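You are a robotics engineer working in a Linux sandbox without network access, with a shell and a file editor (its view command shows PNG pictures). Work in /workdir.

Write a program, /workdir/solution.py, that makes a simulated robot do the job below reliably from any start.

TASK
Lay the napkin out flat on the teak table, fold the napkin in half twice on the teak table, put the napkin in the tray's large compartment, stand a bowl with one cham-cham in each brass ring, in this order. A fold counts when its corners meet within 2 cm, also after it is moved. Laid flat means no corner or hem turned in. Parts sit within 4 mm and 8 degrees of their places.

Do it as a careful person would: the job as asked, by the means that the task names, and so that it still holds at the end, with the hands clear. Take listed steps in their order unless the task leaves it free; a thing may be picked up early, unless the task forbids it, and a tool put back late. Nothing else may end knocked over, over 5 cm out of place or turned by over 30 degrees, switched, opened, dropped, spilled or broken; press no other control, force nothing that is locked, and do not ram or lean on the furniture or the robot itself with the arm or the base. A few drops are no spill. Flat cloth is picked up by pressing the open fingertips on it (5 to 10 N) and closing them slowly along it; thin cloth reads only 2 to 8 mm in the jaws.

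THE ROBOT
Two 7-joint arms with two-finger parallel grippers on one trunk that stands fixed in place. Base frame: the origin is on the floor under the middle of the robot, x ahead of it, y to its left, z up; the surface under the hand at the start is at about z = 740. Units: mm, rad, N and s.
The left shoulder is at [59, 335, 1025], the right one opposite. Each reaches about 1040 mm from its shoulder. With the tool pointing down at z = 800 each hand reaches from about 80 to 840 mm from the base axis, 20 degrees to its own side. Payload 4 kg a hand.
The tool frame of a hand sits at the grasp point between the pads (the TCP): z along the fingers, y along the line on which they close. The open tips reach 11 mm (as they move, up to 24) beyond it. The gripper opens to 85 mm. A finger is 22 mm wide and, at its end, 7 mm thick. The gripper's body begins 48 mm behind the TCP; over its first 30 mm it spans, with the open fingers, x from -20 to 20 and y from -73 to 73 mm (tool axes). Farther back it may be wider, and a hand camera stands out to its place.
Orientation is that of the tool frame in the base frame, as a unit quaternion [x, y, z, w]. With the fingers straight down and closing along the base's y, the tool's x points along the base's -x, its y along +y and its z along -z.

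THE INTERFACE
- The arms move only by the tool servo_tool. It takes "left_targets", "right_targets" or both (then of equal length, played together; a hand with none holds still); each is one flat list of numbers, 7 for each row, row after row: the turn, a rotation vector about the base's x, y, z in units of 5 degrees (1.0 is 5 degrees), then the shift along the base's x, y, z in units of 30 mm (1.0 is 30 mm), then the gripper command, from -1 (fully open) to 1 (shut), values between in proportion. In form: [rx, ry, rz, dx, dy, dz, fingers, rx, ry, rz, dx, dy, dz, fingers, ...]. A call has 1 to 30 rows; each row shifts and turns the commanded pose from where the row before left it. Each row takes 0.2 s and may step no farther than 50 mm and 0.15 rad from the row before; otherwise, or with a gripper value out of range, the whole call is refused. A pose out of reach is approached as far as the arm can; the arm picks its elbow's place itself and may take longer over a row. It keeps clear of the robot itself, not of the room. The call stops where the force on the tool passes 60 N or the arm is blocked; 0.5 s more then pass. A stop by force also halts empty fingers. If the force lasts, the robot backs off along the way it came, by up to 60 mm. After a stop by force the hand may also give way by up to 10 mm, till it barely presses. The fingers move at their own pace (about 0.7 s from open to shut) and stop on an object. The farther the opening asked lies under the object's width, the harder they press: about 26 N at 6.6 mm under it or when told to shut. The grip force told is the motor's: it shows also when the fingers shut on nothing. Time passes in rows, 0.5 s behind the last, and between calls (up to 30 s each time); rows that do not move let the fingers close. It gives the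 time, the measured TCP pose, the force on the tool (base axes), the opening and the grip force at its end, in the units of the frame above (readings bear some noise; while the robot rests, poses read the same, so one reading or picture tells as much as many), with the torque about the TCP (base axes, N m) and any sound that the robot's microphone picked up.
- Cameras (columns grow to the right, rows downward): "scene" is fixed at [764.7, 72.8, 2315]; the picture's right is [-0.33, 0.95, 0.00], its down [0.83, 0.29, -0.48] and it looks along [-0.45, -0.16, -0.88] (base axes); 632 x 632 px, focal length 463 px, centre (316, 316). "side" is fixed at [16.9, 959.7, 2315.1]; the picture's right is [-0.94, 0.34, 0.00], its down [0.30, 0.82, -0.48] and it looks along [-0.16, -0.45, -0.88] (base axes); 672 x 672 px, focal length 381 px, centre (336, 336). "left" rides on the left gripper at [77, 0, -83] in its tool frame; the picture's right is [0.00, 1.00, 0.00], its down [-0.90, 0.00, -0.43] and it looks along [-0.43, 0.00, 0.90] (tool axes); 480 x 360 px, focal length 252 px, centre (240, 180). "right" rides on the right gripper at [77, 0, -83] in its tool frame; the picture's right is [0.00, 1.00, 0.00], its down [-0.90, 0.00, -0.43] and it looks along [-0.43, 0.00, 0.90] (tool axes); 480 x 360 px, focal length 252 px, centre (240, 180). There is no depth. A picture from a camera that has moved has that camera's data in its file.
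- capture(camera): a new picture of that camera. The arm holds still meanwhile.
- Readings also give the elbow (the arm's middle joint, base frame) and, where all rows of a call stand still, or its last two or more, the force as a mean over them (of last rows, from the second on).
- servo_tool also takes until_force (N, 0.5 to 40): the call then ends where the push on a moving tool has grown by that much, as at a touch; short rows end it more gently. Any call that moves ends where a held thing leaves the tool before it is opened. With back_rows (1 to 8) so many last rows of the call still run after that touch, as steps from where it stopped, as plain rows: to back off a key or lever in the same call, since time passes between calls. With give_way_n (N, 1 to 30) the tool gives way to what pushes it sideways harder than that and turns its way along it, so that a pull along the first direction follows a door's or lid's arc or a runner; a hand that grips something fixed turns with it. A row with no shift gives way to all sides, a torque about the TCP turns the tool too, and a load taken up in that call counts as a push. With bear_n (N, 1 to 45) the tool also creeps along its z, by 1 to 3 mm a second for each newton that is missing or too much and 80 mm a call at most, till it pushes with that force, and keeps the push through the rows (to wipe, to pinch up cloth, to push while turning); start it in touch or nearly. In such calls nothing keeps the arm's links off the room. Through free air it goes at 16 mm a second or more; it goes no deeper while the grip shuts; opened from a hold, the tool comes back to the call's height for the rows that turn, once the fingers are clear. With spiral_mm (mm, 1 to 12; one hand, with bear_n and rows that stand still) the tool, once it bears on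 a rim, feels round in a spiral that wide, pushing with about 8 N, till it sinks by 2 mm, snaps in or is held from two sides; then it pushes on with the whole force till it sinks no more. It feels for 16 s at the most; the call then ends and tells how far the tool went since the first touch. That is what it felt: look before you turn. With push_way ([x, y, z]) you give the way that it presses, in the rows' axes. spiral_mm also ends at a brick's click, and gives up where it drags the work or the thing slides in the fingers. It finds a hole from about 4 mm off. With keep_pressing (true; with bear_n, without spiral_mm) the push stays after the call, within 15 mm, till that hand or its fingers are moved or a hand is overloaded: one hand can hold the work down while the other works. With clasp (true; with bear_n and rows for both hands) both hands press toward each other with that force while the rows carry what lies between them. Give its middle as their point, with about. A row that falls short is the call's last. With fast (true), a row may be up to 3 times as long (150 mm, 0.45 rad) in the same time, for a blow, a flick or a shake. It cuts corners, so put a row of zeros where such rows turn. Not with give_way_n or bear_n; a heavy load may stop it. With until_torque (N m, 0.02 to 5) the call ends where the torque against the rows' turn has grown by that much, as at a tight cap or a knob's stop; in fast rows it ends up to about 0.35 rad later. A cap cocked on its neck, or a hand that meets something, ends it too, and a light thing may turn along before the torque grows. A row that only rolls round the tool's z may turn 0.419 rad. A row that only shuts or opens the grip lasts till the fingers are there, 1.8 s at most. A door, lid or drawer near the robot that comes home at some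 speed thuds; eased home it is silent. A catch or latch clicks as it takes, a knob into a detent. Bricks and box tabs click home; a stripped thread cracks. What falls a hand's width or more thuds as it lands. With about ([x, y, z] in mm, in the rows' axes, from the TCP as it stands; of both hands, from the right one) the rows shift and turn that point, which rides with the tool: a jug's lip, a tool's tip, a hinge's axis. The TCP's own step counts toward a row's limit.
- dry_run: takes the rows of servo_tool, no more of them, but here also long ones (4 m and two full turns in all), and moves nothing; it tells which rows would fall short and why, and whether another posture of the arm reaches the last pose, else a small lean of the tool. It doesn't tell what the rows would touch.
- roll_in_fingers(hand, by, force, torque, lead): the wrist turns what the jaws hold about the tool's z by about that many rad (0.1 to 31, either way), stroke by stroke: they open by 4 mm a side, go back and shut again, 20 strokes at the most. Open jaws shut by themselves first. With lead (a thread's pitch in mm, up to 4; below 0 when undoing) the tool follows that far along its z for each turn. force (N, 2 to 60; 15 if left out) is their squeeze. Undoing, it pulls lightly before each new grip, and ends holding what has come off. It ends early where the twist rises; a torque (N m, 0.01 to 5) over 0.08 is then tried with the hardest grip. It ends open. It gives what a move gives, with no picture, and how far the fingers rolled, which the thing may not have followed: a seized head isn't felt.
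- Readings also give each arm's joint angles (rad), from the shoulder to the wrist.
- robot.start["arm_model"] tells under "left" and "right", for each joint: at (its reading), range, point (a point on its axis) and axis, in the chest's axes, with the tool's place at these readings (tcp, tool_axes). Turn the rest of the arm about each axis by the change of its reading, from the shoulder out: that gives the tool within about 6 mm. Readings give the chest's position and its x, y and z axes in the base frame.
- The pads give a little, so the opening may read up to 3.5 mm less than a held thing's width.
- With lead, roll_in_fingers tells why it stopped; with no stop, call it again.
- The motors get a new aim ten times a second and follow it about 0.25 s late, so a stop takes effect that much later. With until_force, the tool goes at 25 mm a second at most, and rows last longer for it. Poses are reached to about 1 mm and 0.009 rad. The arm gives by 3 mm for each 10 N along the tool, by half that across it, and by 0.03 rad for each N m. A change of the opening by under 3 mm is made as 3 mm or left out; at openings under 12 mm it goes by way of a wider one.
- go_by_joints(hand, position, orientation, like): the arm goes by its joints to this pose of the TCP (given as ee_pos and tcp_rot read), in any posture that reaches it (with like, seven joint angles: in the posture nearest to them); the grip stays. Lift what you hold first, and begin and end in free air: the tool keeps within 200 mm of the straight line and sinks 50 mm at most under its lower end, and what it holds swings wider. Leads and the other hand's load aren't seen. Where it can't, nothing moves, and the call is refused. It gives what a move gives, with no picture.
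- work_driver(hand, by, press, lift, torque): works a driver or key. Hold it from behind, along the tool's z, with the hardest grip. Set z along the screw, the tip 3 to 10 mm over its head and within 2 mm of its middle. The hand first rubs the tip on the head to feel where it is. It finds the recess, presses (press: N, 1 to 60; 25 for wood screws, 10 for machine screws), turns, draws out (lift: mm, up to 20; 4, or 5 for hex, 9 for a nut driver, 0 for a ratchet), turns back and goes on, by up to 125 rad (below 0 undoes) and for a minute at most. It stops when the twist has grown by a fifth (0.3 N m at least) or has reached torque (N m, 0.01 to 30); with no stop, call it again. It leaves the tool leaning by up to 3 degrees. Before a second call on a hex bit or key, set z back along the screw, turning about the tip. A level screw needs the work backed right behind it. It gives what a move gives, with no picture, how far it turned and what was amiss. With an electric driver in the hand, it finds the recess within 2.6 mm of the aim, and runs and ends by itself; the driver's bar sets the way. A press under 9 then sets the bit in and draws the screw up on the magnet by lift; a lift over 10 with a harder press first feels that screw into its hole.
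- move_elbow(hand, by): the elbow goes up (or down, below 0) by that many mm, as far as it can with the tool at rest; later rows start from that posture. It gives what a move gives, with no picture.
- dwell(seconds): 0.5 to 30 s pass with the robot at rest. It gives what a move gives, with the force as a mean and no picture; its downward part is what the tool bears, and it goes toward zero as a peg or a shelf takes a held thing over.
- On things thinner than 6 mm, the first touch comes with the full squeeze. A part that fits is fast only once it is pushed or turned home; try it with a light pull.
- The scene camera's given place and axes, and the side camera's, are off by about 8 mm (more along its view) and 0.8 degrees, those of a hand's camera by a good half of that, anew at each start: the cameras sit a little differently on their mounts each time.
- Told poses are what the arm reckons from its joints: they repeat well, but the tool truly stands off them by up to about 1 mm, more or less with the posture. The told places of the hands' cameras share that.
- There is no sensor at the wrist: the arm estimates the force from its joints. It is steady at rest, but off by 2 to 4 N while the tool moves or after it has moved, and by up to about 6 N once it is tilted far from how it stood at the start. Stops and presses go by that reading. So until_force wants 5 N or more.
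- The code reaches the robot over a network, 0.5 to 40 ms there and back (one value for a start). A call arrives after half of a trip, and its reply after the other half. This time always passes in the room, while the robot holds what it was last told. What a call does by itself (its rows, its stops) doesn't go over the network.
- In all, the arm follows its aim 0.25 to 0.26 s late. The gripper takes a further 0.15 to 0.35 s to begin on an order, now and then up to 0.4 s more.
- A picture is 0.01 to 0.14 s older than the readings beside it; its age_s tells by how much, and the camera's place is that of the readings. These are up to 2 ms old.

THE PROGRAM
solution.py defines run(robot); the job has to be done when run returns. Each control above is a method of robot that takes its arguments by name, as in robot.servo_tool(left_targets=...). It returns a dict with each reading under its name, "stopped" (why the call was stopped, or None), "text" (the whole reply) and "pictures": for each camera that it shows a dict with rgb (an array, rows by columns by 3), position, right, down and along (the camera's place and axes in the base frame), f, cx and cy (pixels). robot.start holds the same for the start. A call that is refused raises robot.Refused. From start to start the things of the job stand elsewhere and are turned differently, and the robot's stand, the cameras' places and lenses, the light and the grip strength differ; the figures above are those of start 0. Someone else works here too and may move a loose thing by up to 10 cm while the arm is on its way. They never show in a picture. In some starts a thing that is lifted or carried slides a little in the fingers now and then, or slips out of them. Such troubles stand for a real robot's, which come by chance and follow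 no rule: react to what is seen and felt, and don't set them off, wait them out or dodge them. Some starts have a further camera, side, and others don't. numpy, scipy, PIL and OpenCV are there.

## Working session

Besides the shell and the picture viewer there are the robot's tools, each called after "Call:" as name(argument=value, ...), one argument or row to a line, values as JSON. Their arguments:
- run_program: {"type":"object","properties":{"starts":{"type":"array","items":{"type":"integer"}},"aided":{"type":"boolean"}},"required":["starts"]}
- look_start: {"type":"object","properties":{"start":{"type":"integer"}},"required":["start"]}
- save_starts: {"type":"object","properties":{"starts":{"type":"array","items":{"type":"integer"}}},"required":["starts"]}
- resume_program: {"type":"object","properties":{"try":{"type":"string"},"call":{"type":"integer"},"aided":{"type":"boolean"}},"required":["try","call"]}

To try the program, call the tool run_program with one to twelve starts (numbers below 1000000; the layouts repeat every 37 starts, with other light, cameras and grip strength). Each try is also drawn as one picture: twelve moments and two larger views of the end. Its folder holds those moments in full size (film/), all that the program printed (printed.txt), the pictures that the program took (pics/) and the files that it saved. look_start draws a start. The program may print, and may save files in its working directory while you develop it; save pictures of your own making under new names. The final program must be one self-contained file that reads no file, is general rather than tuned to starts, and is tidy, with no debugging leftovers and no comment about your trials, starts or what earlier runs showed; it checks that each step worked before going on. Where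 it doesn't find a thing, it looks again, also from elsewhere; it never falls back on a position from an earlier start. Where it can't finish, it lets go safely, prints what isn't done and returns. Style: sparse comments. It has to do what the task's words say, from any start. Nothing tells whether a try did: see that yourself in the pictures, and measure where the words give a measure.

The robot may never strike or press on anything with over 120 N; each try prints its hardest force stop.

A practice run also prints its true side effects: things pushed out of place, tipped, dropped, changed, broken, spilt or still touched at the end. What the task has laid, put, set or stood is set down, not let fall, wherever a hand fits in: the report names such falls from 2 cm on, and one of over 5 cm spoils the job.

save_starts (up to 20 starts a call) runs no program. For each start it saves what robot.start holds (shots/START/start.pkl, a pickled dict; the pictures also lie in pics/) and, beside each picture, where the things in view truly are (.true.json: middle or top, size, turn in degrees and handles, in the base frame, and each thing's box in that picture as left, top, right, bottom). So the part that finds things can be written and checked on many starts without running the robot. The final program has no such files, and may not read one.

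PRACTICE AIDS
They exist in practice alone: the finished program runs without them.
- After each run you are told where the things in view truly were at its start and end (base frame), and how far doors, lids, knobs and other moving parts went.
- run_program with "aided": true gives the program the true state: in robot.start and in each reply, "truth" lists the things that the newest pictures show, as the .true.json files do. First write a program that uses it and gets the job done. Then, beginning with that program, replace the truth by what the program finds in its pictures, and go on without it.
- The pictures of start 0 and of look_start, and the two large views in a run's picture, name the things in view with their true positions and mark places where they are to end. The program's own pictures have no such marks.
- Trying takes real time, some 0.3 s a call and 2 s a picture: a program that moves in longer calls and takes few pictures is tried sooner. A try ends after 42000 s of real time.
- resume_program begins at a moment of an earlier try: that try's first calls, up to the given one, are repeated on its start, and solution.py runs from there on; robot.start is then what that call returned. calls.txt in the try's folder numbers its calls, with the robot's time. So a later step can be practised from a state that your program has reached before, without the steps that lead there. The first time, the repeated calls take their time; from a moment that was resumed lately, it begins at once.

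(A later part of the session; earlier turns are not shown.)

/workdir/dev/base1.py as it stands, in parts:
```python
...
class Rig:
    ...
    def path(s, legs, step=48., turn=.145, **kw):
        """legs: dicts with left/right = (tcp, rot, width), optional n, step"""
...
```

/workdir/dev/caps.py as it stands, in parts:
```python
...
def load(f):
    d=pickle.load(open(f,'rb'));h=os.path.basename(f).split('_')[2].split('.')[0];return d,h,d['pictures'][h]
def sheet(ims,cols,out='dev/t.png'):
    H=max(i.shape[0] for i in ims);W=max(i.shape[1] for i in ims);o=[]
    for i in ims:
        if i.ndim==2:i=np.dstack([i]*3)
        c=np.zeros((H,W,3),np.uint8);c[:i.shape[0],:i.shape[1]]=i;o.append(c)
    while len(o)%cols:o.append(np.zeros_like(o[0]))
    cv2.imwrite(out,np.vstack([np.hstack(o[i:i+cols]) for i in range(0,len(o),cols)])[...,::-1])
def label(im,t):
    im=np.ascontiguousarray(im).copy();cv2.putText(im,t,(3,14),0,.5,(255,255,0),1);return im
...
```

```bash
cd /workdir; cat dev/x32.py dev/x33.py dev/tail.py; grep -h RESULT runs/085_*/log.txt | cut -c1-200 | head -120
```

```text
def true_corners(robot):
    rep = robot.r.capture(camera='scene'); D['calls'] += 1
    t = [t for t in rep.get('truth', []) if t['name'] == 'napkin']
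    return np.array(t[0]['own_corners'], float) if t else np.full((4, 3), 0.0)
def told(K, what, u):
    K = K[D['order']]; m = K[1:3, :2].mean(0)
    log('RESULT', what, 'max', max(meet(K)), 'u', ((K[:, :2] - m) @ u).round(), 'v', ((K[:, :2] - m) @ left_of(u) * HANDED).round(), 'z', (K[:, 2] - 740).round(), 'head', round(heading(u)))
traced(Folder, 'align', 'inset')
LIMIT, SERVE = 420, False
def wrap(robot):
    last = lambda: np.array(D['truth']['napkin'][0]['own_corners'], float)
    _p = Folder.pinch
    def pinch(s, grips, *a, **k):
        _p(s, grips, *a, **k)
        if D['step'] == 'fold_second':
            K = true_corners(robot)[D['order']]; log('RESULT held', [s.arms.width(h) for h in HANDS], 'z', (K[:2, 2] - s.arms.pose['left'][2]).round(), 'x', (K[:2, 0] - s.arms.pose['left'][0]).round())
            for h in HANDS: s.arms.look(h)
        if D['step'] == 'stow': log('RESULT held', [s.arms.width(h) for h in grips]); s.arms.look(*grips)
    Folder.pinch = pinch
    _a = Folder.attempt
    def attempt(s, step, cloth):
        name = step.__name__
        if D['t'] > LIMIT and name == 'open_up': raise Trouble('enough')
        if name == 'fold_first': D['order'] = [int(np.argmin(np.linalg.norm(last()[:, :2] - cloth.quadrangle()[i], axis=1))) for i in (0, 3, 2, 1)]; log('ORDER', D['order'])
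        cloth = _a(s, step, cloth)
        if name == 'fold_first':
            K = last()[D['order']]; log('RESULT strip near top-bottom', K[1] - K[0], 'far', K[2] - K[3], 'len', round(norm(K[1] - K[2])), round(norm(K[0] - K[3])), 'rect', np.sort(cv2.minAreaRect(cloth.outline.astype('f'))[1]).round(), 'skew', round(cloth.skew()))
        if name in ('fold_second', 'align', 'smooth', 'stow'):
            told(last(), '%s short %.0f rect %s' % (name[-6:], cloth.shortfall(s.crease), np.sort(cv2.minAreaRect(cloth.outline.astype('f'))[1]).round()), cloth.square(s.crease)[1])
        return cloth
    Folder.attempt = attempt
    _fs = Folder.fold_and_stow
    def fs(s):
        if D['t'] > LIMIT or D.get('once'): raise Trouble('enough')
        D['once'] = ONCE
        _fs(s)
    Folder.fold_and_stow = fs
    if not SERVE: Server.serve = lambda s: None
ONCE = True
def trial(robot):
    if START % 2: Folder.SCOOP = (22, 34, 0, False)
    wrap(robot); _run(robot)
def trial(robot):
    wrap(robot); scene, f = resumed(robot); f.lay_flat = scene.look_at_napkin; f.fold_and_stow()


# ======== practice only
import os, pickle, time, traceback, functools
np.set_printoptions(precision=1, suppress=True, linewidth=200)
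LOG = open('log.txt', 'w', buffering=1)
RUN, START = int(os.path.basename(os.getcwd()).split('_')[0]), int(os.getcwd().split('start')[-1].split('_')[0])
D = dict(n=0, depth=0, calls=0, truth={}, step='', t=0, scene=None)
def log(*a): print(' ' * D['depth'] + ' '.join(str(x) for x in a), file=LOG)
def meet(q):
    q = np.array(q); return [round(norm(q[i] - q[j])) for i, j in ((0, 1), (1, 2), (2, 3), (3, 0), (0, 2), (1, 3))]
class Proxy:
    def __init__(s, r): s.r = r; s.start = r.start; s.Refused = r.Refused
    def __getattr__(s, name):
        def call(**kw):
            D['calls'] += 1; rep = getattr(s.r, name)(**kw); D['t'] = rep.get('time', D['t'])
            if name == 'capture':
                h = kw['camera']; f = f"cap_{D['n']:03d}_{h}_{D['step']}.pkl"; D['n'] += 1
                pickle.dump(dict(D['arms'].reading, **rep, offsets=D['arms'].offsets), open(f, 'wb'))
                for t in rep.get('truth', []): D['truth'][t['name']] = [u for u in rep['truth'] if u['name'] == t['name']]
                log(f"#{D['calls']}", f)
            else:
                hs = [h for h in HANDS if h + '_targets' in kw or kw.get('hand') == h]
                odd = [l[:200] for l in rep['text'].split('\n') if 'out of reach' in l or 'sound' in l or 'heard' in l]
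                log(f"#{D['calls']}", name[:5], rep['time'], *(f"{h[0]} {np.array(rep[h + '_ee_pos'])} F{np.array(rep[h + '_ft_force'])} w{rep[h + '_grip_width']}/{rep[h + '_grip_force']}" for h in hs), rep['stopped'] or '', odd or '')
            return rep
        return call
def traced(cls, *names):
    for name in names:
        def wrap(f, name=name):
            @functools.wraps(f)
            def g(s, *a, **k):
                if name in ('spread', 'toss', 'fold_first', 'fold_second', 'stow', 'smooth', 'serve') and D['scene']:
                    save = dict(offsets=D['arms'].offsets, pose=D['arms'].pose, **{x: getattr(D['scene'], x) for x in ('table', 'tray', 'plate', 'bowls', 'napkin')})
                    pickle.dump(save, open(f"state_{D['calls']}_{name}.pkl", 'wb'))
                log('>', name, *[x for x in a if isinstance(x, (str, int, float, dict, np.ndarray)) and 'Corner' not in str(x)]); D['depth'] += 1; old = D['step']; D['step'] = name
                try: r = f(s, *a, **k)
                except Trouble as e: log('TROUBLE', e); D['last'] = name + '!'; raise
                finally: D['depth'] -= 1; D['step'] = old
                T = D['truth']
                if name == 'look_at_napkin':
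                    log('= cloth', r.centre, 'area %.3f' % (r.area / NAPKIN ** 2), r.whole, 'flat', r.lies_flat(), 'rect', np.sort(cv2.minAreaRect(r.outline.astype('f'))[1]), 'quad', r.quadrangle().round().astype(int).tolist(), [(k.place.round().astype(int).tolist(), round(float(k.square), 2), round(float(k.pattern), 2)) for k in r.corners])
                    if 'napkin' in T: t = T['napkin'][0]; log('= TRUE', np.array(t['own_corners']).astype(int).tolist(), t['lies_open'], t['top_z'], 'meet', meet(t['own_corners']))
                    D['looks'] = D.get('looks', 0) + 1
                    pickle.dump(dict(rgb=r.plan.rgb.astype('u1'), origin=r.plan.origin, outline=r.outline, corners=[(k.place, k.square, k.pattern) for k in r.corners], truth=T.get('napkin'), after=D.get('last', '') + D.get('tag', '')), open(f"cloth_{D['looks']:02d}.pkl", 'wb'))
                elif name == 'survey':
                    log('= table', s.table.ravel(), 'tray', s.tray.ravel(), 'plate', s.plate, 'bowls', *s.bowls, 'napkin', s.napkin)
                    log('= TRUE', {n: [t['centre'][:2] for t in T.get(n, [])] for n in ('teal tray', 'sweets plate', 'steel katori bowl')})
                elif name == 'find_bowl': log('= bowl', s.scene.bowls[a[1]], r, 'rings', *s.rings, 'TRUE', [t['centre'] for t in T.get('steel katori bowl', [])])
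                elif r is not None and name != 'lay_flat': log('=', r)
                if name in ('spread', 'pull_apart', 'toss', 'fold_first', 'fold_second', 'stow', 'smooth'): D['last'] = name + (' '.join(map(str, a[1:])) if name == 'spread' else '')
                return r
            return g
        setattr(cls, name, wrap(getattr(cls, name)))
traced(Scene, 'survey', 'look_at_napkin')
traced(Server, 'find_bowl', 'find_loose_sweet', 'fill', 'move_bowl', 'find_places', 'stand', 'serve', 'push_plate', 'put_back')
traced(Folder, 'centred', 'pinch', 'pull_apart', 'spread', 'toss', 'let_go', 'fold_first', 'fold_second', 'stow', 'smooth')
_arms, _scene = Arms.__init__, Scene.__init__
def _a(s, robot): D['arms'] = s; _arms(s, robot)
def _s(s, arms): D['scene'] = s; _scene(s, arms)
Arms.__init__, Scene.__init__ = _a, _s
_run = run
def run(robot):
    t = time.time()
    try: globals().get('trial', _run)(Proxy(robot))
    except Exception as e: log(traceback.format_exc()); print('EXC', repr(e))
    log('real', round(time.time() - t))
RESULT strip near top-bottom [-11.   4.   1.] far [-14.   4.   2.] len 312 315 rect [160. 327.] skew 1
 RESULT held [2.4, 2.1] z [-17.  -6.] x [-33. -14.]
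RESULT second short 31 rect [151. 163.] max 191 u [-127.   -2.    2.   -2.] v [-119.   -9.    9.   23.] z [29.  4.  2.  1.] head 105
RESULT align short 36 rect [155. 164.] max 190 u [-130.    1.   -1.   -6.] v [-116.  -12.   12.   26.] z [28.  4.  2.  1.] head 176
RESULT smooth short 34 rect [154. 164.] max 190 u [-130.    0.   -0.   -5.] v [-118.   -9.    9.   23.] z [27.  4.  2.  1.] head 176
RESULT smooth short 34 rect [154. 164.] max 191 u [-130.    0.   -0.   -5.] v [-119.   -9.    9.   23.] z [27.  4.  2.  1.] head 175
RESULT smooth short 34 rect [154. 163.] max 190 u [-130.    0.   -0.   -5.] v [-117.   -9.    9.   23.] z [27.  4.  2.  1.] head 175
RESULT smooth short 33 rect [153. 164.] max 190 u [-130.    0.   -0.   -5.] v [-118.   -8.    8.   23.] z [27.  4.  2.  1.] head 174
RESULT stow short 31 rect [160. 166.] max 194 u [-122.    0.   -0.   -4.] v [-131.   -8.    8.   19.] z [39.  8.  6.  5.] head -179
RESULT smooth short 29 rect [162. 165.] max 193 u [-121.    0.   -0.   -3.] v [-131.   -8.    8.   19.] z [38.  8.  5.  5.] head 179
RESULT smooth short 29 rect [167. 174.] max 193 u [-115.    0.   -0.   -4.] v [-135.   -8.    8.   19.] z [38.  8.  6.  5.] head 179
RESULT smooth short 30 rect [163. 165.] max 193 u [-121.   -0.    0.   -4.] v [-131.   -8.    8.   19.] z [38.  8.  5.  5.] head 173
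RESULT smooth short 30 rect [164. 165.] max 193 u [-120.    0.   -0.   -3.] v [-131.   -8.    8.   19.] z [38.  8.  5.  5.] head 171
RESULT strip near top-bottom [7. 3. 1.] far [ 6. 12.  0.] len 313 315 rect [161. 325.] skew -4
 RESULT held [2.0, 3.1] z [-24.  -3.] x [-34.   2.]
RESULT second short 10 rect [163. 166.] max 17 u [ -2.  -2.   2. -11.] v [-4.  0. -0. -6.] z [15. 14.  1.  1.] head 92
RESULT align short 11 rect [165. 168.] max 17 u [  0.  -1.   1. -11.] v [-5.  0. -0. -5.] z [14. 13.  1.  1.] head 179
RESULT smooth short 8 rect [165. 166.] max 16 u [ -1.  -1.   1. -11.] v [-2.  1. -1. -6.] z [13. 11.  1.  1.] head 179
RESULT smooth short 9 rect [165. 165.] max 15 u [ -2.  -1.   1. -11.] v [-1.  1. -1. -6.] z [12. 10.  1.  1.] head 178
 RESULT held [2.0]
RESULT stow short 28 rect [162. 167.] max 32 u [  9.  -2.   2. -10.] v [-25.  -2.   2.   0.] z [13. 20.  5.  5.] head -173
RESULT smooth short 21 rect [162. 166.] max 24 u [  8.  -2.   2. -10.] v [-14.  -1.   1.  -0.] z [14. 20.  5.  5.] head -174
RESULT smooth short 20 rect [161. 167.] max 24 u [  7.  -2.   2. -10.] v [-14.  -2.   2.  -1.] z [14. 20.  5.  5.] head -174
RESULT smooth short 17 rect [161. 168.] max 23 u [  6.  -1.   1. -10.] v [-13.  -1.   1.  -1.] z [15. 19.  5.  5.] head -176
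RESULT smooth short 17 rect [162. 168.] max 23 u [  6.  -1.   1. -10.] v [-13.  -1.   1.  -1.] z [15. 19.  5.  5.] head -176
RESULT strip near top-bottom [11. 14.  0.] far [6. 3. 7.] len 309 315 rect [160. 324.] skew 3
 RESULT held [2.0, 3.6] z [-24. -10.] x [-37. -10.]
RESULT second short 26 rect [162. 170.] max 42 u [-11. -14.  14.  11.] v [ 21. -10.  10.   2.] z [31. 17.  3.  1.] head 97
RESULT align short 23 rect [164. 166.] max 39 u [ -9. -14.  14.  11.] v [ 21. -10.  10.   1.] z [29. 16.  1.  1.] head 179
RESULT smooth short 22 rect [167. 167.] max 42 u [-10. -14.  14.  11.] v [25. -8.  8. -1.] z [26. 14.  1.  1.] head 174
RESULT smooth short 25 rect [168. 172.] max 45 u [ -9. -16.  16.  13.] v [31. -3.  3. -5.] z [16. 10.  1.  1.] head 165
RESULT smooth short 11 rect [168. 174.] max 50 u [ -9. -16.  16.  12.] v [37. -2.  2. -7.] z [12.  9.  1.  1.] head 159
RESULT smooth short 10 rect [170. 175.] max 53 u [-11. -16.  16.  11.] v [40. -2.  2. -7.] z [9. 8. 1. 1.] head 153
RESULT stow short 22 rect [161. 168.] max 36 u [ -8. -15.  15.  12.] v [23. -7.  7.  1.] z [24. 13.  5.  5.] head -178
RESULT smooth short 26 rect [164. 168.] max 37 u [ -8. -16.  16.  13.] v [24. -6.  6.  0.] z [23. 13.  5.  5.] head 177
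RESULT smooth short 26 rect [163. 168.] max 37 u [ -8. -15.  15.  13.] v [25. -6.  6.  0.] z [23. 13.  5.  5.] head 173
RESULT smooth short 26 rect [165. 168.] max 39 u [ -9. -16.  16.  12.] v [28. -7.  7.  0.] z [23. 13.  5.  5.] head 169
RESULT smooth short 29 rect [168. 170.] max 41 u [-11. -16.  16.  13.] v [28. -6.  6. -0.] z [24. 14.  5.  5.] head 165
RESULT strip near top-bottom [ 1. 18.  0.] far [-4.  1.  0.] len 308 314 rect [161. 327.] skew 1
 RESULT held [2.3, 3.3] z [-13.   1.] x [-12. -13.]
RESULT second short 18 rect [165. 169.] max 41 u [-4.  1. -1. -3.] v [-31.   9.  -9.  -5.] z [22. 19.  1.  1.] head 92
RESULT align short 19 rect [166. 171.] max 38 u [-4.  1. -1. -3.] v [-26.  10. -10.  -7.] z [18. 13.  1.  1.] head 178
RESULT smooth short 10 rect [165. 173.] max 29 u [-7.  1. -1. -2.] v [  7.  15. -15. -11.] z [16.  1.  1.  1.] head 174
RESULT smooth short 9 rect [165. 173.] max 30 u [-6.  1. -1. -2.] v [ 10.  15. -15. -12.] z [12.  1.  1.  1.] head 172
RESULT smooth short 10 rect [165. 173.] max 30 u [-7.  0. -0. -2.] v [ 10.  15. -15. -11.] z [12.  1.  1.  1.] head 167
 RESULT held [2.0]
RESULT stow short 23 rect [166. 184.] max 32 u [-4.  0. -0.  0.] v [ -9.  14. -14. -12.] z [17. 19.  6.  5.] head 165
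RESULT strip near top-bottom [-5. 13.  0.] far [-7.  7.  2.] len 313 315 rect [159. 322.] skew 1
 RESULT held [2.4, 2.4] z [-24. -12.] x [-40. -10.]
RESULT second short 39 rect [167. 167.] max 220 u [-157.   -2.    2.  -10.] v [-131.  -16.   16.   25.] z [36.  7.  1.  1.] head 104
RESULT align short 0 rect [166. 174.] max 218 u [-161.   -0.    0.  -13.] v [-122.  -21.   21.   31.] z [35.  7.  1.  1.] head 168
RESULT stow short 0 rect [159. 164.] max 206 u [-140.    1.   -1.  -15.] v [-128.  -20.   20.   29.] z [40.  7.  1.  1.] head 171
RESULT stow short 0 rect [158. 163.] max 200 u [-138.    2.   -2.  -15.] v [-121.  -20.   20.   29.] z [36.  8.  1.  1.] head 171
RESULT stow short 0 rect [155. 163.] max 197 u [-134.    1.   -1.  -14.] v [-123.  -19.   19.   29.] z [29.  8.  1.  1.] head 171
RESULT strip near top-bottom [ -4. -12.   1.] far [-13.  -2.   2.] len 309 317 rect [159. 323.] skew 3
 RESULT held [2.4, 2.8] z [-24. -11.] x [-38. -15.]
RESULT second short 0 rect [160. 177.] max 122 u [-76.  -4.   4.   6.] v [-80.  19. -19.  -6.] z [3. 1. 2. 1.] head 103
RESULT align short 2 rect [163. 176.] max 123 u [-69.  -4.   4.   5.] v [-85.  18. -18.  -5.] z [4. 1. 2. 1.] head 175
RESULT stow short 0 rect [166. 185.] max 123 u [-69.  -4.   4.   6.] v [-86.  19. -19.  -8.] z [8. 5. 6. 5.] head 174
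RESULT strip near top-bottom [-4. 14.  0.] far [-6.  0.  0.] len 312 315 rect [175. 328.] skew 2
 RESULT held [1.3, 2.3] z [-25.  -7.] x [-46. -16.]
RESULT second short 0 rect [162. 180.] max 194 u [-110.   -1.    1.    2.] v [-134.   24.  -24.  -18.] z [30.  3.  2.  1.] head 89
RESULT align short 0 rect [165. 174.] max 183 u [-103.    1.   -1.   -0.] v [-122.   23.  -23.  -16.] z [39.  2.  2.  1.] head 178
 RESULT held [2.6]
RESULT stow short 0 rect [166. 171.] max 183 u [-100.   -0.    0.    3.] v [-129.   20.  -20.  -16.] z [41.  5.  6.  5.] head 174
RESULT strip near top-bottom [-3. 16.  0.] far [-4.  5.  0.] len 316 317 rect [160. 326.] skew 1
 RESULT held [2.1, 2.8] z [-24.  -1.] x [-37. -12.]
RESULT second short 0 rect [164. 173.] max 184 u [-132.   -8.    8.   -4.] v [-116.   17.  -17.   -7.] z [25.  1.  1.  1.] head 95
RESULT align short 0 rect [167. 169.] max 186 u [-135.   -6.    6.   -6.] v [-117.   15.  -15.   -6.] z [22.  1.  1.  1.] head 176
RESULT stow short 0 rect [167. 182.] max 116 u [-36.  -9.   9.  -4.] v [-94.  18. -18.  -9.] z [15.  5.  5.  5.] head 175
RESULT strip near top-bottom [-11.   4.   0.] far [-11.   5.   0.] len 314 314 rect [157. 328.] skew -2
 RESULT held [2.7, 3.6] z [-18.  -9.] x [-5. -2.]
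RESULT second short 41 rect [158. 158.] max 48 u [-20.  -0.   0.  -5.] v [-25.  -4.   4.  15.] z [23. 18.  1.  1.] head 77
RESULT align short 21 rect [164. 175.] max 47 u [-8.  0. -0. -3.] v [-17.  23. -23. -12.] z [28.  9.  1.  1.] head 176
RESULT smooth short 9 rect [167. 172.] max 47 u [-5.  0. -0. -5.] v [ 10.  23. -23. -13.] z [17.  9.  1.  1.] head 167
RESULT smooth short 5 rect [168. 172.] max 47 u [-6.  1. -1. -5.] v [ 15.  23. -23. -13.] z [15.  9.  1.  1.] head 156
 RESULT held [3.3]
RESULT stow short 7 rect [164. 171.] max 47 u [-4.  1. -1. -3.] v [ 15.  23. -23. -15.] z [10.  9.  5.  5.] head 179
RESULT smooth short 7 rect [166. 173.] max 47 u [-4.  1. -1. -3.] v [ 17.  24. -24. -16.] z [8. 7. 5. 5.] head 176
RESULT strip near top-bottom [24.  9.  1.] far [ 23. -20.  -9.] len 312 314 rect [164. 336.] skew 3
RESULT strip near top-bottom [-3.  6.  0.] far [-9.  0.  1.] len 311 317 rect [159. 328.] skew -2
 RESULT held [2.1, 2.1] z [-25.  -7.] x [-46. -13.]
RESULT second short 27 rect [164. 174.] max 180 u [-109.   -2.    2.    5.] v [-133.    1.   -1.    5.] z [12.  8.  2.  1.] head 102
RESULT align short 31 rect [153. 177.] max 180 u [-115.   -1.    1.    4.] v [-125.    0.   -0.    7.] z [26.  8.  2.  1.] head 175
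RESULT smooth short 32 rect [155. 177.] max 179 u [-116.   -1.    1.    4.] v [-125.    0.   -0.    7.] z [25.  4.  2.  1.] head 175
RESULT smooth short 32 rect [158. 176.] max 178 u [-117.   -1.    1.    4.] v [-124.    3.   -3.    4.] z [26.  4.  2.  1.] head 173
RESULT smooth short 32 rect [162. 176.] max 174 u [-115.   -2.    2.    4.] v [-124.    6.   -6.   -1.] z [25.  4.  2.  1.] head 173
RESULT smooth short 31 rect [162. 176.] max 174 u [-113.   -2.    2.    5.] v [-125.    8.   -8.   -1.] z [25.  4.  2.  1.] head 168
 RESULT held [2.1]
RESULT stow short 33 rect [172. 176.] max 181 u [-115.   -3.    3.    6.] v [-133.    7.   -7.   -3.] z [35.  8.  6.  5.] head 169
RESULT smooth short 32 rect [174. 174.] max 182 u [-112.   -3.    3.    6.] v [-136.    7.   -7.   -3.] z [35.  8.  6.  5.] head 169
RESULT smooth short 31 rect [174. 174.] max 182 u [-113.   -3.    3.    5.] v [-136.    7.   -7.   -3.] z [34.  8.  6.  5.] head 167
RESULT smooth short 33 rect [172. 176.] max 182 u [-117.   -3.    3.    6.] v [-132.    7.   -7.   -4.] z [34.  8.  6.  5.] head 164
RESULT smooth short 32 rect [170. 175.] max 181 u [-117.   -3.    3.    6.] v [-132.    6.   -6.   -3.] z [34.  8.  6.  5.] head 161
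```

```bash
cd /workdir; cat dev/f3.py; cat dev/caps.py; cat dev/z.py; ls runs/085_start704 | tr '\n' ' '
```

```text
import sys,glob,pickle,cv2,numpy as np,re
sys.path.insert(0,'/workdir/dev')
from caps import sheet,label
# f3.py cols size regex runs...: whole plans with tips and true corners; only looks from the first one matching regex on
cols,size,what=int(sys.argv[1]),int(sys.argv[2]),sys.argv[3];ims=[]
for r in sorted(sum([glob.glob(a) for a in sys.argv[4:]],[])):
    on=False
    for f in sorted(glob.glob(r+'/cloth_*.pkl')):
        d=pickle.load(open(f,'rb'));on=on or re.search(what,d['after'])
        if not on: continue
        im=d['rgb'].astype('f');im=np.ascontiguousarray((255*np.clip(im/np.percentile(im,99),0,1)**.9).astype('u1'))
        lo,hi=d['outline'].min(0),d['outline'].max(0);c=(lo+hi)/2-d['origin'];h=max(190,(hi-lo).max()/2+12);k=size/(2*h)
        im=cv2.warpAffine(cv2.GaussianBlur(im,(0,0),.5/k if k<1 else .3),np.array([[k,0,size/2-k*c[1]],[0,k,size/2-k*c[0]]]),(size,size),flags=cv2.INTER_CUBIC)
        px=lambda p:tuple(int(round(v)) for v in ((np.array(p[:2])-d['origin']-c)*k+size/2)[::-1])
        for p,sq,pat in d['corners']:
            cv2.circle(im,px(p),7,(0,255,255),1);cv2.putText(im,'%d'%(10*(sq+max(pat,0))),(px(p)[0]+6,px(p)[1]-4),0,.36,(0,255,255),1)
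        if d['truth']:
            for i,p in enumerate(d['truth'][0]['own_corners']): cv2.circle(im,px(p),3,[(255,0,0),(0,200,0),(0,0,255),(255,0,255)][i],-1)
        ims.append(label(im,f.split('start')[1][:3]+' '+f[-6:-4]+' '+d['after'][-12:]))
sheet(ims,cols)
import sys,pickle,glob,os,cv2,numpy as np
def load(f):
    d=pickle.load(open(f,'rb'));h=os.path.basename(f).split('_')[2].split('.')[0];return d,h,d['pictures'][h]
def sheet(ims,cols,out='dev/t.png'):
    H=max(i.shape[0] for i in ims);W=max(i.shape[1] for i in ims);o=[]
    for i in ims:
        if i.ndim==2:i=np.dstack([i]*3)
        c=np.zeros((H,W,3),np.uint8);c[:i.shape[0],:i.shape[1]]=i;o.append(c)
    while len(o)%cols:o.append(np.zeros_like(o[0]))
    cv2.imwrite(out,np.vstack([np.hstack(o[i:i+cols]) for i in range(0,len(o),cols)])[...,::-1])
def label(im,t):
    im=np.ascontiguousarray(im).copy();cv2.putText(im,t,(3,14),0,.5,(255,255,0),1);return im
if __name__=='__main__':
    cols,sc=int(sys.argv[1]),float(sys.argv[2]);ims=[]
    for f in sys.argv[3:]:
        d,h,p=load(f);im=cv2.resize(p['rgb'],None,fx=sc,fy=sc,interpolation=cv2.INTER_AREA if sc<1 else cv2.INTER_CUBIC)
        ims.append(label(im,f.split('start')[1].split('/')[0]+' '+os.path.basename(f)[4:-4]))
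    sheet(ims,cols)
import sys,os,cv2,numpy as np
sys.path.insert(0,'/workdir/dev')
from caps import *
# z.py cols scale x0 y0 x1 y1 caps...: brightened crops
cols,sc=int(sys.argv[1]),float(sys.argv[2]);x0,y0,x1,y1=map(int,sys.argv[3:7]);ims=[]
for f in sys.argv[7:]:
    d,h,p=load(f);im=p['rgb'][y0:y1,x0:x1].astype('f');im=(255*np.clip(im/np.percentile(im,99.5),0,1)**.65).astype('u1')
    ims.append(label(cv2.resize(im,None,fx=sc,fy=sc,interpolation=cv2.INTER_CUBIC),f.split('runs/')[1][:3]+' '+f.split('start')[1][:3]+' '+os.path.basename(f)[4:-5]))
sheet(ims,cols)
calls.txt cap_000_left_survey.pkl cap_001_right_survey.pkl cap_002_left_survey.pkl cap_003_right_survey.pkl cap_004_left_look_at_napkin.pkl cap_005_right_look_at_napkin.pkl cap_006_left_look_at_napkin.pkl cap_007_right_look_at_napkin.pkl cap_008_left_look_at_napkin.pkl cap_009_right_look_at_napkin.pkl cap_010_right_centred.pkl cap_011_left_centred.pkl cap_012_left_look_at_napkin.pkl cap_013_right_look_at_napkin.pkl cap_014_left_inset.pkl cap_015_right_inset.pkl cap_016_left_fold_second.pkl cap_017_right_fold_second.pkl cap_018_left_look_at_napkin.pkl cap_019_right_look_at_napkin.pkl cap_020_left_look_at_napkin.pkl cap_021_right_look_at_napkin.pkl cap_022_left_look_at_napkin.pkl cap_023_right_look_at_napkin.pkl cap_024_left_look_at_napkin.pkl cap_025_right_look_at_napkin.pkl cap_026_right_inset.pkl cap_027_right_stow.pkl cap_028_left_look_at_napkin.pkl cap_029_right_look_at_napkin.pkl cap_030_left_look_at_napkin.pkl cap_031_right_look_at_napkin.pkl cap_032_left_look_at_napkin.pkl cap_033_right_look_at_napkin.pkl cap_034_left_look_at_napkin.pkl cap_035_right_look_at_napkin.pkl cap_036_left_look_at_napkin.pkl cap_037_right_look_at_napkin.pkl cloth_01.pkl cloth_02.pkl cloth_03.pkl cloth_04.pkl cloth_05.pkl cloth_06.pkl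 cloth_07.pkl cloth_08.pkl cloth_09.pkl cloth_10.pkl cloth_11.pkl cloth_12.pkl cloth_13.pkl cloth_14.pkl film film.png log.txt pics printed.txt solution.py state_104_smooth.pkl state_111_stow.pkl state_128_smooth.pkl state_135_smooth.pkl state_142_smooth.pkl state_149_smooth.pkl state_14_spread.pkl state_36_spread.pkl state_56_fold_first.pkl state_71_fold_second.pkl state_97_smooth.pkl 
```

```bash
cd /workdir; cat dev/p2.py; grep -n "def fold_second" -A42 dev/p4_076.py
```

```text
# ---------------------------------------------------------------- arms

def pose(xy, z, yaw, width, lean=(0, 0)):
    """Place of the fingertips, turn about the vertical, lean of the fingers toward x and y (degrees), and opening."""
    return np.array([xy[0], xy[1], z, yaw, lean[0], lean[1], width], float)


def changed(p, shift=(0, 0), z=None, width=None):
    return pose(p[:2] + shift, p[2] if z is None else z, p[3], p[6] if width is None else width, p[4:6])


def tool_frame(p):
    turn = Rotation.from_rotvec(np.radians([p[5], -p[4], 0])) * Rotation.from_euler('z', p[3], degrees=True) * DOWN
    beyond = np.sqrt(57 ** 2 - (p[6] / 2 - 6.3) ** 2) - 32.7
    return p[:3] - beyond * turn.apply([0, 0, 1]), turn


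def posture(hand, p):
    """Joint angles for a pose with the elbow up, or None where the pose is out of easy reach."""
    tcp, turn = tool_frame(p)
    fingers = turn.apply([0, 0, 1])
    wrist = tcp - WRIST * fingers - SHOULDER[hand]
    span = norm(wrist)
    if not 265 < span < 716:
        return None
    upper = np.arccos(wrist[2] / span) - np.arccos((UPPER_ARM ** 2 + span ** 2 - FOREARM ** 2) / (2 * UPPER_ARM * span))
    elbow = np.arccos((span ** 2 - UPPER_ARM ** 2 - FOREARM ** 2) / (2 * UPPER_ARM * FOREARM))
    bend = np.arccos(np.clip(np.append(np.sin(upper + elbow) * unit(wrist[:2]), np.cos(upper + elbow)) @ fingers, -1, 1))
    if bend > np.radians(107):
        return None
    swing, roll = SIDE[hand] * np.radians([heading(wrist), p[3] - heading(wrist)])
    return np.array([-swing, upper, 0, elbow, 0, bend, np.pi - roll])


def reaches(hand, p):
    return posture(hand, p) is not None


def leaned(hand, p, along=None, most=66):
    """The pose with the least extra lean that brings it into reach."""
    along = unit(p[:2] - SHOULDER[hand][:2]) if along is None else along
    for lean in sorted(range(-most, most + 1, 2), key=abs):
        tried = pose(p, p[2], p[3], p[6], p[4:6] + lean * along)
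        if reaches(hand, tried):
            return tried
    raise Trouble(f'a place is out of the {hand} hand\'s reach')


def yaws(hand, xy, yaw, period):
    """All turns of that kind that the wrist can take at this place."""
    outward = heading(np.asarray(xy[:2]) - SHOULDER[hand][:2])
    return [turn for turn in yaw % period + np.arange(-720, 720, period) if 12 < SIDE[hand] * (turn - outward) < 348]


def nearest(values, to):
    return min(values, key=lambda value: norm(value - to))


def view(hand, at, distance, yaw):
    """An open hand whose camera has this point in the clear part of its picture, as steeply as the arm allows."""
    outward = unit(at[:2] - SHOULDER[hand][:2])
    for lean in sorted(range(-30, 67, 3), key=abs):
        p = pose((0, 0), 0, yaw, OPEN, lean * outward - 10 * way(yaw))
        tcp, turn = tool_frame(p)
        p[:3] = at - turn.apply(CAMERA_AT + distance * np.array([-0.174, 0, 0.985])) - tcp
        if reaches(hand, p):
            return p
    raise Trouble(f'the {hand} camera cannot get a place into view')


def aside(hand):
    return leaned(hand, pose((300, 620 * SIDE[hand]), 1030, 100 * SIDE[hand], OPEN))


def foremost(p):
    """How far ahead the hand's camera, fingers or wrist come."""
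    tcp, turn = tool_frame(p)
    return tcp[0] + max(turn.apply([CAMERA_AT, (0, 45, 0), (0, -45, 0), (0, 0, -150), (0, 0, -WRIST)])[:, 0] + (32, 20, 20, 55, 55))


def gap_between(first, second):
    """Room between two upright hands, each taken as discs for its wrist, camera and knuckles."""
    radii = np.array([54, 42, 25, 25])
    discs = [p[:2] + np.array([(0, 0), -77 * way(p[3]), 38 * way(p[3] + 90), 38 * way(p[3] - 90)]) for p in (first, second)]
    return (np.linalg.norm(discs[0][:, None] - discs[1], axis=-1) - radii - radii[:, None]).min()


class Arms:
    """Both arms, moved through poses. A leg maps hands to poses; it may also give a step (mm) and a least count of rows."""

    def __init__(self, robot):
        self.robot, self.reading = robot, dict(robot.start)
        self.offsets = {hand: mount_offset(robot.start['pictures'][hand]) for hand in HANDS}
        self.pose = {hand: self.measured(hand, OPEN) for hand in HANDS}
        self.drift, self.wall = {}, np.inf

    def measured(self, hand, width):
        turn, tcp = Rotation.from_quat(self.reading[hand + '_tcp_rot']), np.array(self.reading[hand + '_ee_pos'])
        fingers = turn.apply([0, 0, 1])
        p = pose((0, 0), 0, 0, width, np.degrees(np.arccos(np.clip(-fingers[2], -1, 1))) * unit(fingers[:2]))
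        origin, unturned = tool_frame(p)
        yaw = np.degrees((turn * unturned.inv()).as_rotvec() @ -fingers)
        rough = heading(tcp - WRIST * fingers - SHOULDER[hand])
        rough += SIDE[hand] * (180 - np.degrees(self.reading[hand + '_joint angles'][6]))
        p[:4] = *(tcp - origin), yaw + 360 * round((rough - yaw) / 360)
        return p

    def width(self, hand):
        return self.reading[hand + '_grip_width']

    def force(self, hand):
        return np.array(self.reading[hand + '_ft_force'])

    def look(self, hand, past_fingers=False):
        return Shot(self.robot.capture(camera=hand)['pictures'][hand], self.offsets[hand], past_fingers)

    def move(self, *legs, rest=0):
        hands = [hand for hand in HANDS if any(hand in leg for leg in legs)]
        path = [{hand: self.pose[hand] for hand in hands}]
        for leg in legs:
            start = path[-1]
            change = {hand: leg.get(hand, start[hand]) - start[hand] for hand in hands}
            shift = max(norm(tool_frame(start[hand] + change[hand])[0] - tool_frame(start[hand])[0]) for hand in hands)
            turn = max(abs(change[hand][3]) + norm(change[hand][4:6]) for hand in hands)
            count = int(np.ceil(max(leg.get('rows', 1), shift / leg.get('step', 43), turn / 8.4)))
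            path += [{hand: start[hand] + change[hand] * (k + 1) / count for hand in hands} for k in range(count)]
        if any(foremost(p) > max(self.wall, foremost(path[0][hand])) for poses in path for hand, p in poses.items()):
            raise Trouble('a hand would come too near the wall')
        path += path[-1:] * rest
        for first in range(0, len(path) - 1, 30):
            self.play(path[first:first + 31])
        self.drift.update({hand: 0.7 * (self.reading[hand + '_ee_pos'] - tool_frame(p)[0]).clip(-5, 5)
                           for hand, p in path[-1].items() if rest and p[2] > CLOTH + 20})

    def play(self, path):
        rows = {}
        for hand in path[0]:
            frames = [tool_frame(poses[hand]) for poses in path]
            frames[0] = frames[0][0] + self.drift.pop(hand, 0), frames[0][1]
            rows[hand + '_targets'] = [
                float(value) for (here, turn), (there, new_turn), poses in zip(frames, frames[1:], path[1:])
                for value in (*(new_turn * turn.inv()).as_rotvec(degrees=True) / 5, *(there - here) / 30,
                              np.clip(1 - 2 * poses[hand][6] / OPEN, -1, 1))]
        self.follow(path[-1], self.robot.servo_tool, **rows)

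    def follow(self, targets, control, **arguments):
        try:
            self.reading.update(control(**arguments))
        except self.robot.Refused as refusal:
            raise Trouble(f'a move was refused: {refusal}') from None
        short = any(norm(tool_frame(p)[0] - self.reading[hand + '_ee_pos']) > 12 for hand, p in targets.items())
        if short or self.reading['stopped'] or 'out of reach' in self.reading['text']:
            self.pose.update({hand: self.measured(hand, p[6]) for hand, p in targets.items()})
            raise Trouble(self.reading['stopped'] or 'a hand fell short')
        self.pose.update(targets)

    def route(self, start, targets):
        """Legs along straight lines, leaning where the way leaves easy reach."""
        count = 1 + int(max(norm(p[:3] - start[hand][:3]) for hand, p in targets.items()) / 130)
        return [{hand: leaned(hand, start[hand] + (p - start[hand]) * (k + 1) / count) for hand, p in targets.items()}
                for k in range(count)]

    def travel(self, targets):
        """Takes empty hands over all that is on the table. A hand with no target steps aside."""
        targets = {hand: targets.get(hand, aside(hand)) for hand in HANDS}

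        def high(poses):
            return {hand: leaned(hand, changed(p, z=max(p[2], CLEAR))) for hand, p in poses.items()}

        if min(p[2] for p in self.pose.values()) < CLEAR - 1:
            self.move(high(self.pose))
        above = high(targets)
        try:
            self.move(*self.route(self.pose, above), rest=1)
            astray = [hand for hand in HANDS if abs(self.reading[hand + '_joint angles'][2]) > 1.5]
        except Trouble:
            astray = sorted(HANDS, key=lambda hand: SIDE[hand] * (self.pose[hand][1] - above[hand][1]))
        for hand in astray:
            tcp, turn = tool_frame(above[hand])
            self.drift.pop(hand, None)
            self.follow({hand: above[hand]}, self.robot.go_by_joints, hand=hand, position=tcp.tolist(),
                        orientation=turn.as_quat().tolist(), like=posture(hand, above[hand]).tolist())
        if astray or min(p[2] for p in targets.values()) < CLEAR:
            self.move(targets, rest=2)
408:    def fold_second(self, cloth):
409-        hand = self.folding_hand
410-        grip, moves = first_possible(self.quartering, [(cloth, hand, lean) for lean in (45, 42, 39, 36, 33, 28)])
411-        self.hover({hand: grip})
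412-        self.crease = way(-45)
413-        self.fold({hand: self.centred(hand, grip)}, moves, self.rim + (0, 155), least=1.45)
414-
415-    def smooth(self, cloth):
416-        """Wipes the top layer from the crease toward its free corner, with a touch that is barely felt at first."""
417-        corners, self.crease = cloth.square(self.crease)
418-        crease = self.crease
419-        across, stroke = HANDED * left_of(crease), 26 if inside(self.scene.tray, cloth.centre) else 42
420-        spot = corners[1] - 38 * crease + 80 * across
421-        hand = min(HANDS, key=lambda hand: norm(spot - SHOULDER[hand][:2]))
422-        start = self.grip(hand, spot, nearest(yaws(hand, spot, heading(across), 180), 180 * SIDE[hand]), 0, -12 * across)
423-        end = changed(start, stroke * across, z=start[2] + 0.8)
424-        self.hover({hand: start})
425-        self.arms.move(raised({hand: start}, 30), rest=2)
426-        self.arms.move(raised({hand: start}, 3, step=10), {}, {hand: end, 'step': 5}, raised({hand: end}, 30, step=15))
427-
428-    def align(self, cloth):
429-        """Turns and slides the folded napkin under two fingertips, until its second crease faces the compartment."""
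430-        corners, crease = cloth.square(self.crease)
431-        spot, end = corners.mean(0), self.rim + (0, 125)
432-        turn = wrapped(90 - 90 * HANDED - heading(crease))
433-        hand = min(HANDS, key=lambda hand: max(norm(place - SHOULDER[hand][:2]) for place in (spot, end)))
434-        yaw = nearest(yaws(hand, spot, heading(crease) + 45 * HANDED, 90), 160 * SIDE[hand] - turn / 2)
435-        start, stop = self.grip(hand, spot, yaw, 70), self.grip(hand, end, yaw + turn, 70)
436-        self.hover({hand: start})
437-        pressed = self.press({hand: start}, 5)[hand]
438-        path = [self.grip(hand, spot + done * (end - spot), yaw + done * turn, 70) for done in np.linspace(0, 1, 9)]
439-        self.scene.napkin, self.crease = end, way(heading(crease) + turn)
440-        self.arms.move(*({hand: changed(p, z=p[2] + pressed[2] - start[2]), 'step': 10} for p in path), rest=1)
441-        with contextlib.suppress(Trouble):
442-            self.arms.move(raised({hand: stop}, 30, step=15))
443-
444-    def stow(self, cloth, off=-8):
445-        """Scoops up the second crease and draws the napkin over the rim into the large compartment."""
446-        corners = cloth.square(self.crease)[0]
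447-        crease = unit(corners[1] - corners[0])
448-        across = HANDED * left_of(crease)
449-        spot, end = corners[:2].mean(0) + off * crease + 12 * across, self.compartment + (off * HANDED, -66)
450-        hand = min(HANDS, key=lambda hand: max(norm(place - SHOULDER[hand][:2]) for place in (spot, end)))
```

```bash
cd /workdir; sed -n 365,408p dev/p4_076.py; python3 - <<'E'
import sys,glob,pickle,cv2,numpy as np,re
sys.path.insert(0,'/workdir/dev')
from caps import sheet,label
ims=[];size=330
for r in sorted(glob.glob('runs/085_*')):
    for f in sorted(glob.glob(r+'/cloth_*.pkl')):
        d=pickle.load(open(f,'rb'))
        if 'fold_second' not in d['after']: continue
        im=d['rgb'].astype('f');im=np.ascontiguousarray((255*np.clip(im/np.percentile(im,99),0,1)**.9).astype('u1'))
        lo,hi=d['outline'].min(0),d['outline'].max(0);c=(lo+hi)/2-d['origin'];h=115;k=size/(2*h)
        im=cv2.warpAffine(im,np.array([[k,0,size/2-k*c[1]],[0,k,size/2-k*c[0]]]),(size,size),flags=cv2.INTER_CUBIC)
        px=lambda p:tuple(int(round(v)) for v in ((np.array(p[:2])-d['origin']-c)*k+size/2)[::-1])
        for i,p in enumerate(d['truth'][0]['own_corners']): cv2.circle(im,px(p),3,[(255,0,0),(0,200,0),(0,0,255),(255,0,255)][i],-1)
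        ims.append(label(im,f.split('start')[1][:3]));break
sheet(ims,4)
E
```

```text
        self.pinch(grips, least=least)
        self.folded, self.scene.napkin = True, centre
        for legs in moves:
            self.arms.move(*legs)

    def halving(self, hold, turn, brush):
        """Legs that lift the napkin by its middle, so that the halves hang together, and lay them down toward the robot."""
        lift, hold = hold.at(hold.centre, HALF_HANGING + 28, step=20), hold.but(turn=turn)
        start, *legs = hold.laying(self.crease_place, way(180), HALF_HANGING, brush, 13)
        if max(foremost(start[hand]) for hand in HANDS) > self.arms.wall - 5:
            raise Trouble('the wall is too near')
        return ([lift, dict(raised({hand: start[hand] for hand in HANDS}, 14), step=20), {'rows': 4}, start, *legs],
                hold.tipping(self.crease_place, way(180)))

    def fold_first(self, cloth):
        near_right, far_right, far_left, near_left = cloth.quadrangle()
        along = unit(far_right + far_left - near_right - near_left)
        middles = {'left': (near_left + far_left) / 2, 'right': (near_right + far_right) / 2}
        grips = {}
        for hand, side in SIDE.items():
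            yaw = heading(along) + 90 * side
            grips[hand] = self.grip(hand, middles[hand] - 15 * way(yaw), yaw, PINCH)
        self.hover(grips)
        grips = {hand: self.centred(hand, grip) for hand, grip in grips.items()}
        moves = first_possible(self.halving, [(Hold(grips), -heading(along), brush) for brush in (110, 90, 70, 50, 30)])
        self.fold(grips, moves, self.crease_place + (50, 0))

    def quartering(self, cloth, hand, lean):
        """The pinch at the napkin's centre, and legs that tip it so that all corners hang straight below, and lay it out.

        On the way the tray's rim combs the lowest layer smooth.
        """
        near_right, far_right, far_left, near_left = cloth.quadrangle()
        out = left_of(unit(near_right + far_right - far_left - near_left))
        spot = (near_right + near_left) / 2 + (9 + 6 * self.misses + FINGER / 2 * np.cos(np.radians(lean))) * out
        grip = self.grip(hand, spot, heading(out) + 180 * SIDE[hand], PINCH, lean * out)
        hold = Hold({hand: pose(spot + 60 * out, 0, grip[3], 0, grip[4:6] - 42 * out)})
        lift, hold = hold.at(hold.centre, QUARTER_HANGING + 28, step=20), hold.but(turn=-heading(out))
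        path = ((-150, 195, 22), (-90, 150, 22), (-30, 105, 22), (30, 62, 20), (80, 36, 16), (232, 28, 16), (245, 13, 14), (260, 13, 9))
        return grip, ([lift, hold.at(self.rim - (0, 180), QUARTER_HANGING + 32, step=20), {'rows': 4}],
                      [hold.at(self.rim + (0, ahead), height, step=step) for ahead, height, step in path],
                      hold.tipping(self.rim + (0, path[-1][0]), way(90)))

    def fold_second(self, cloth):
```

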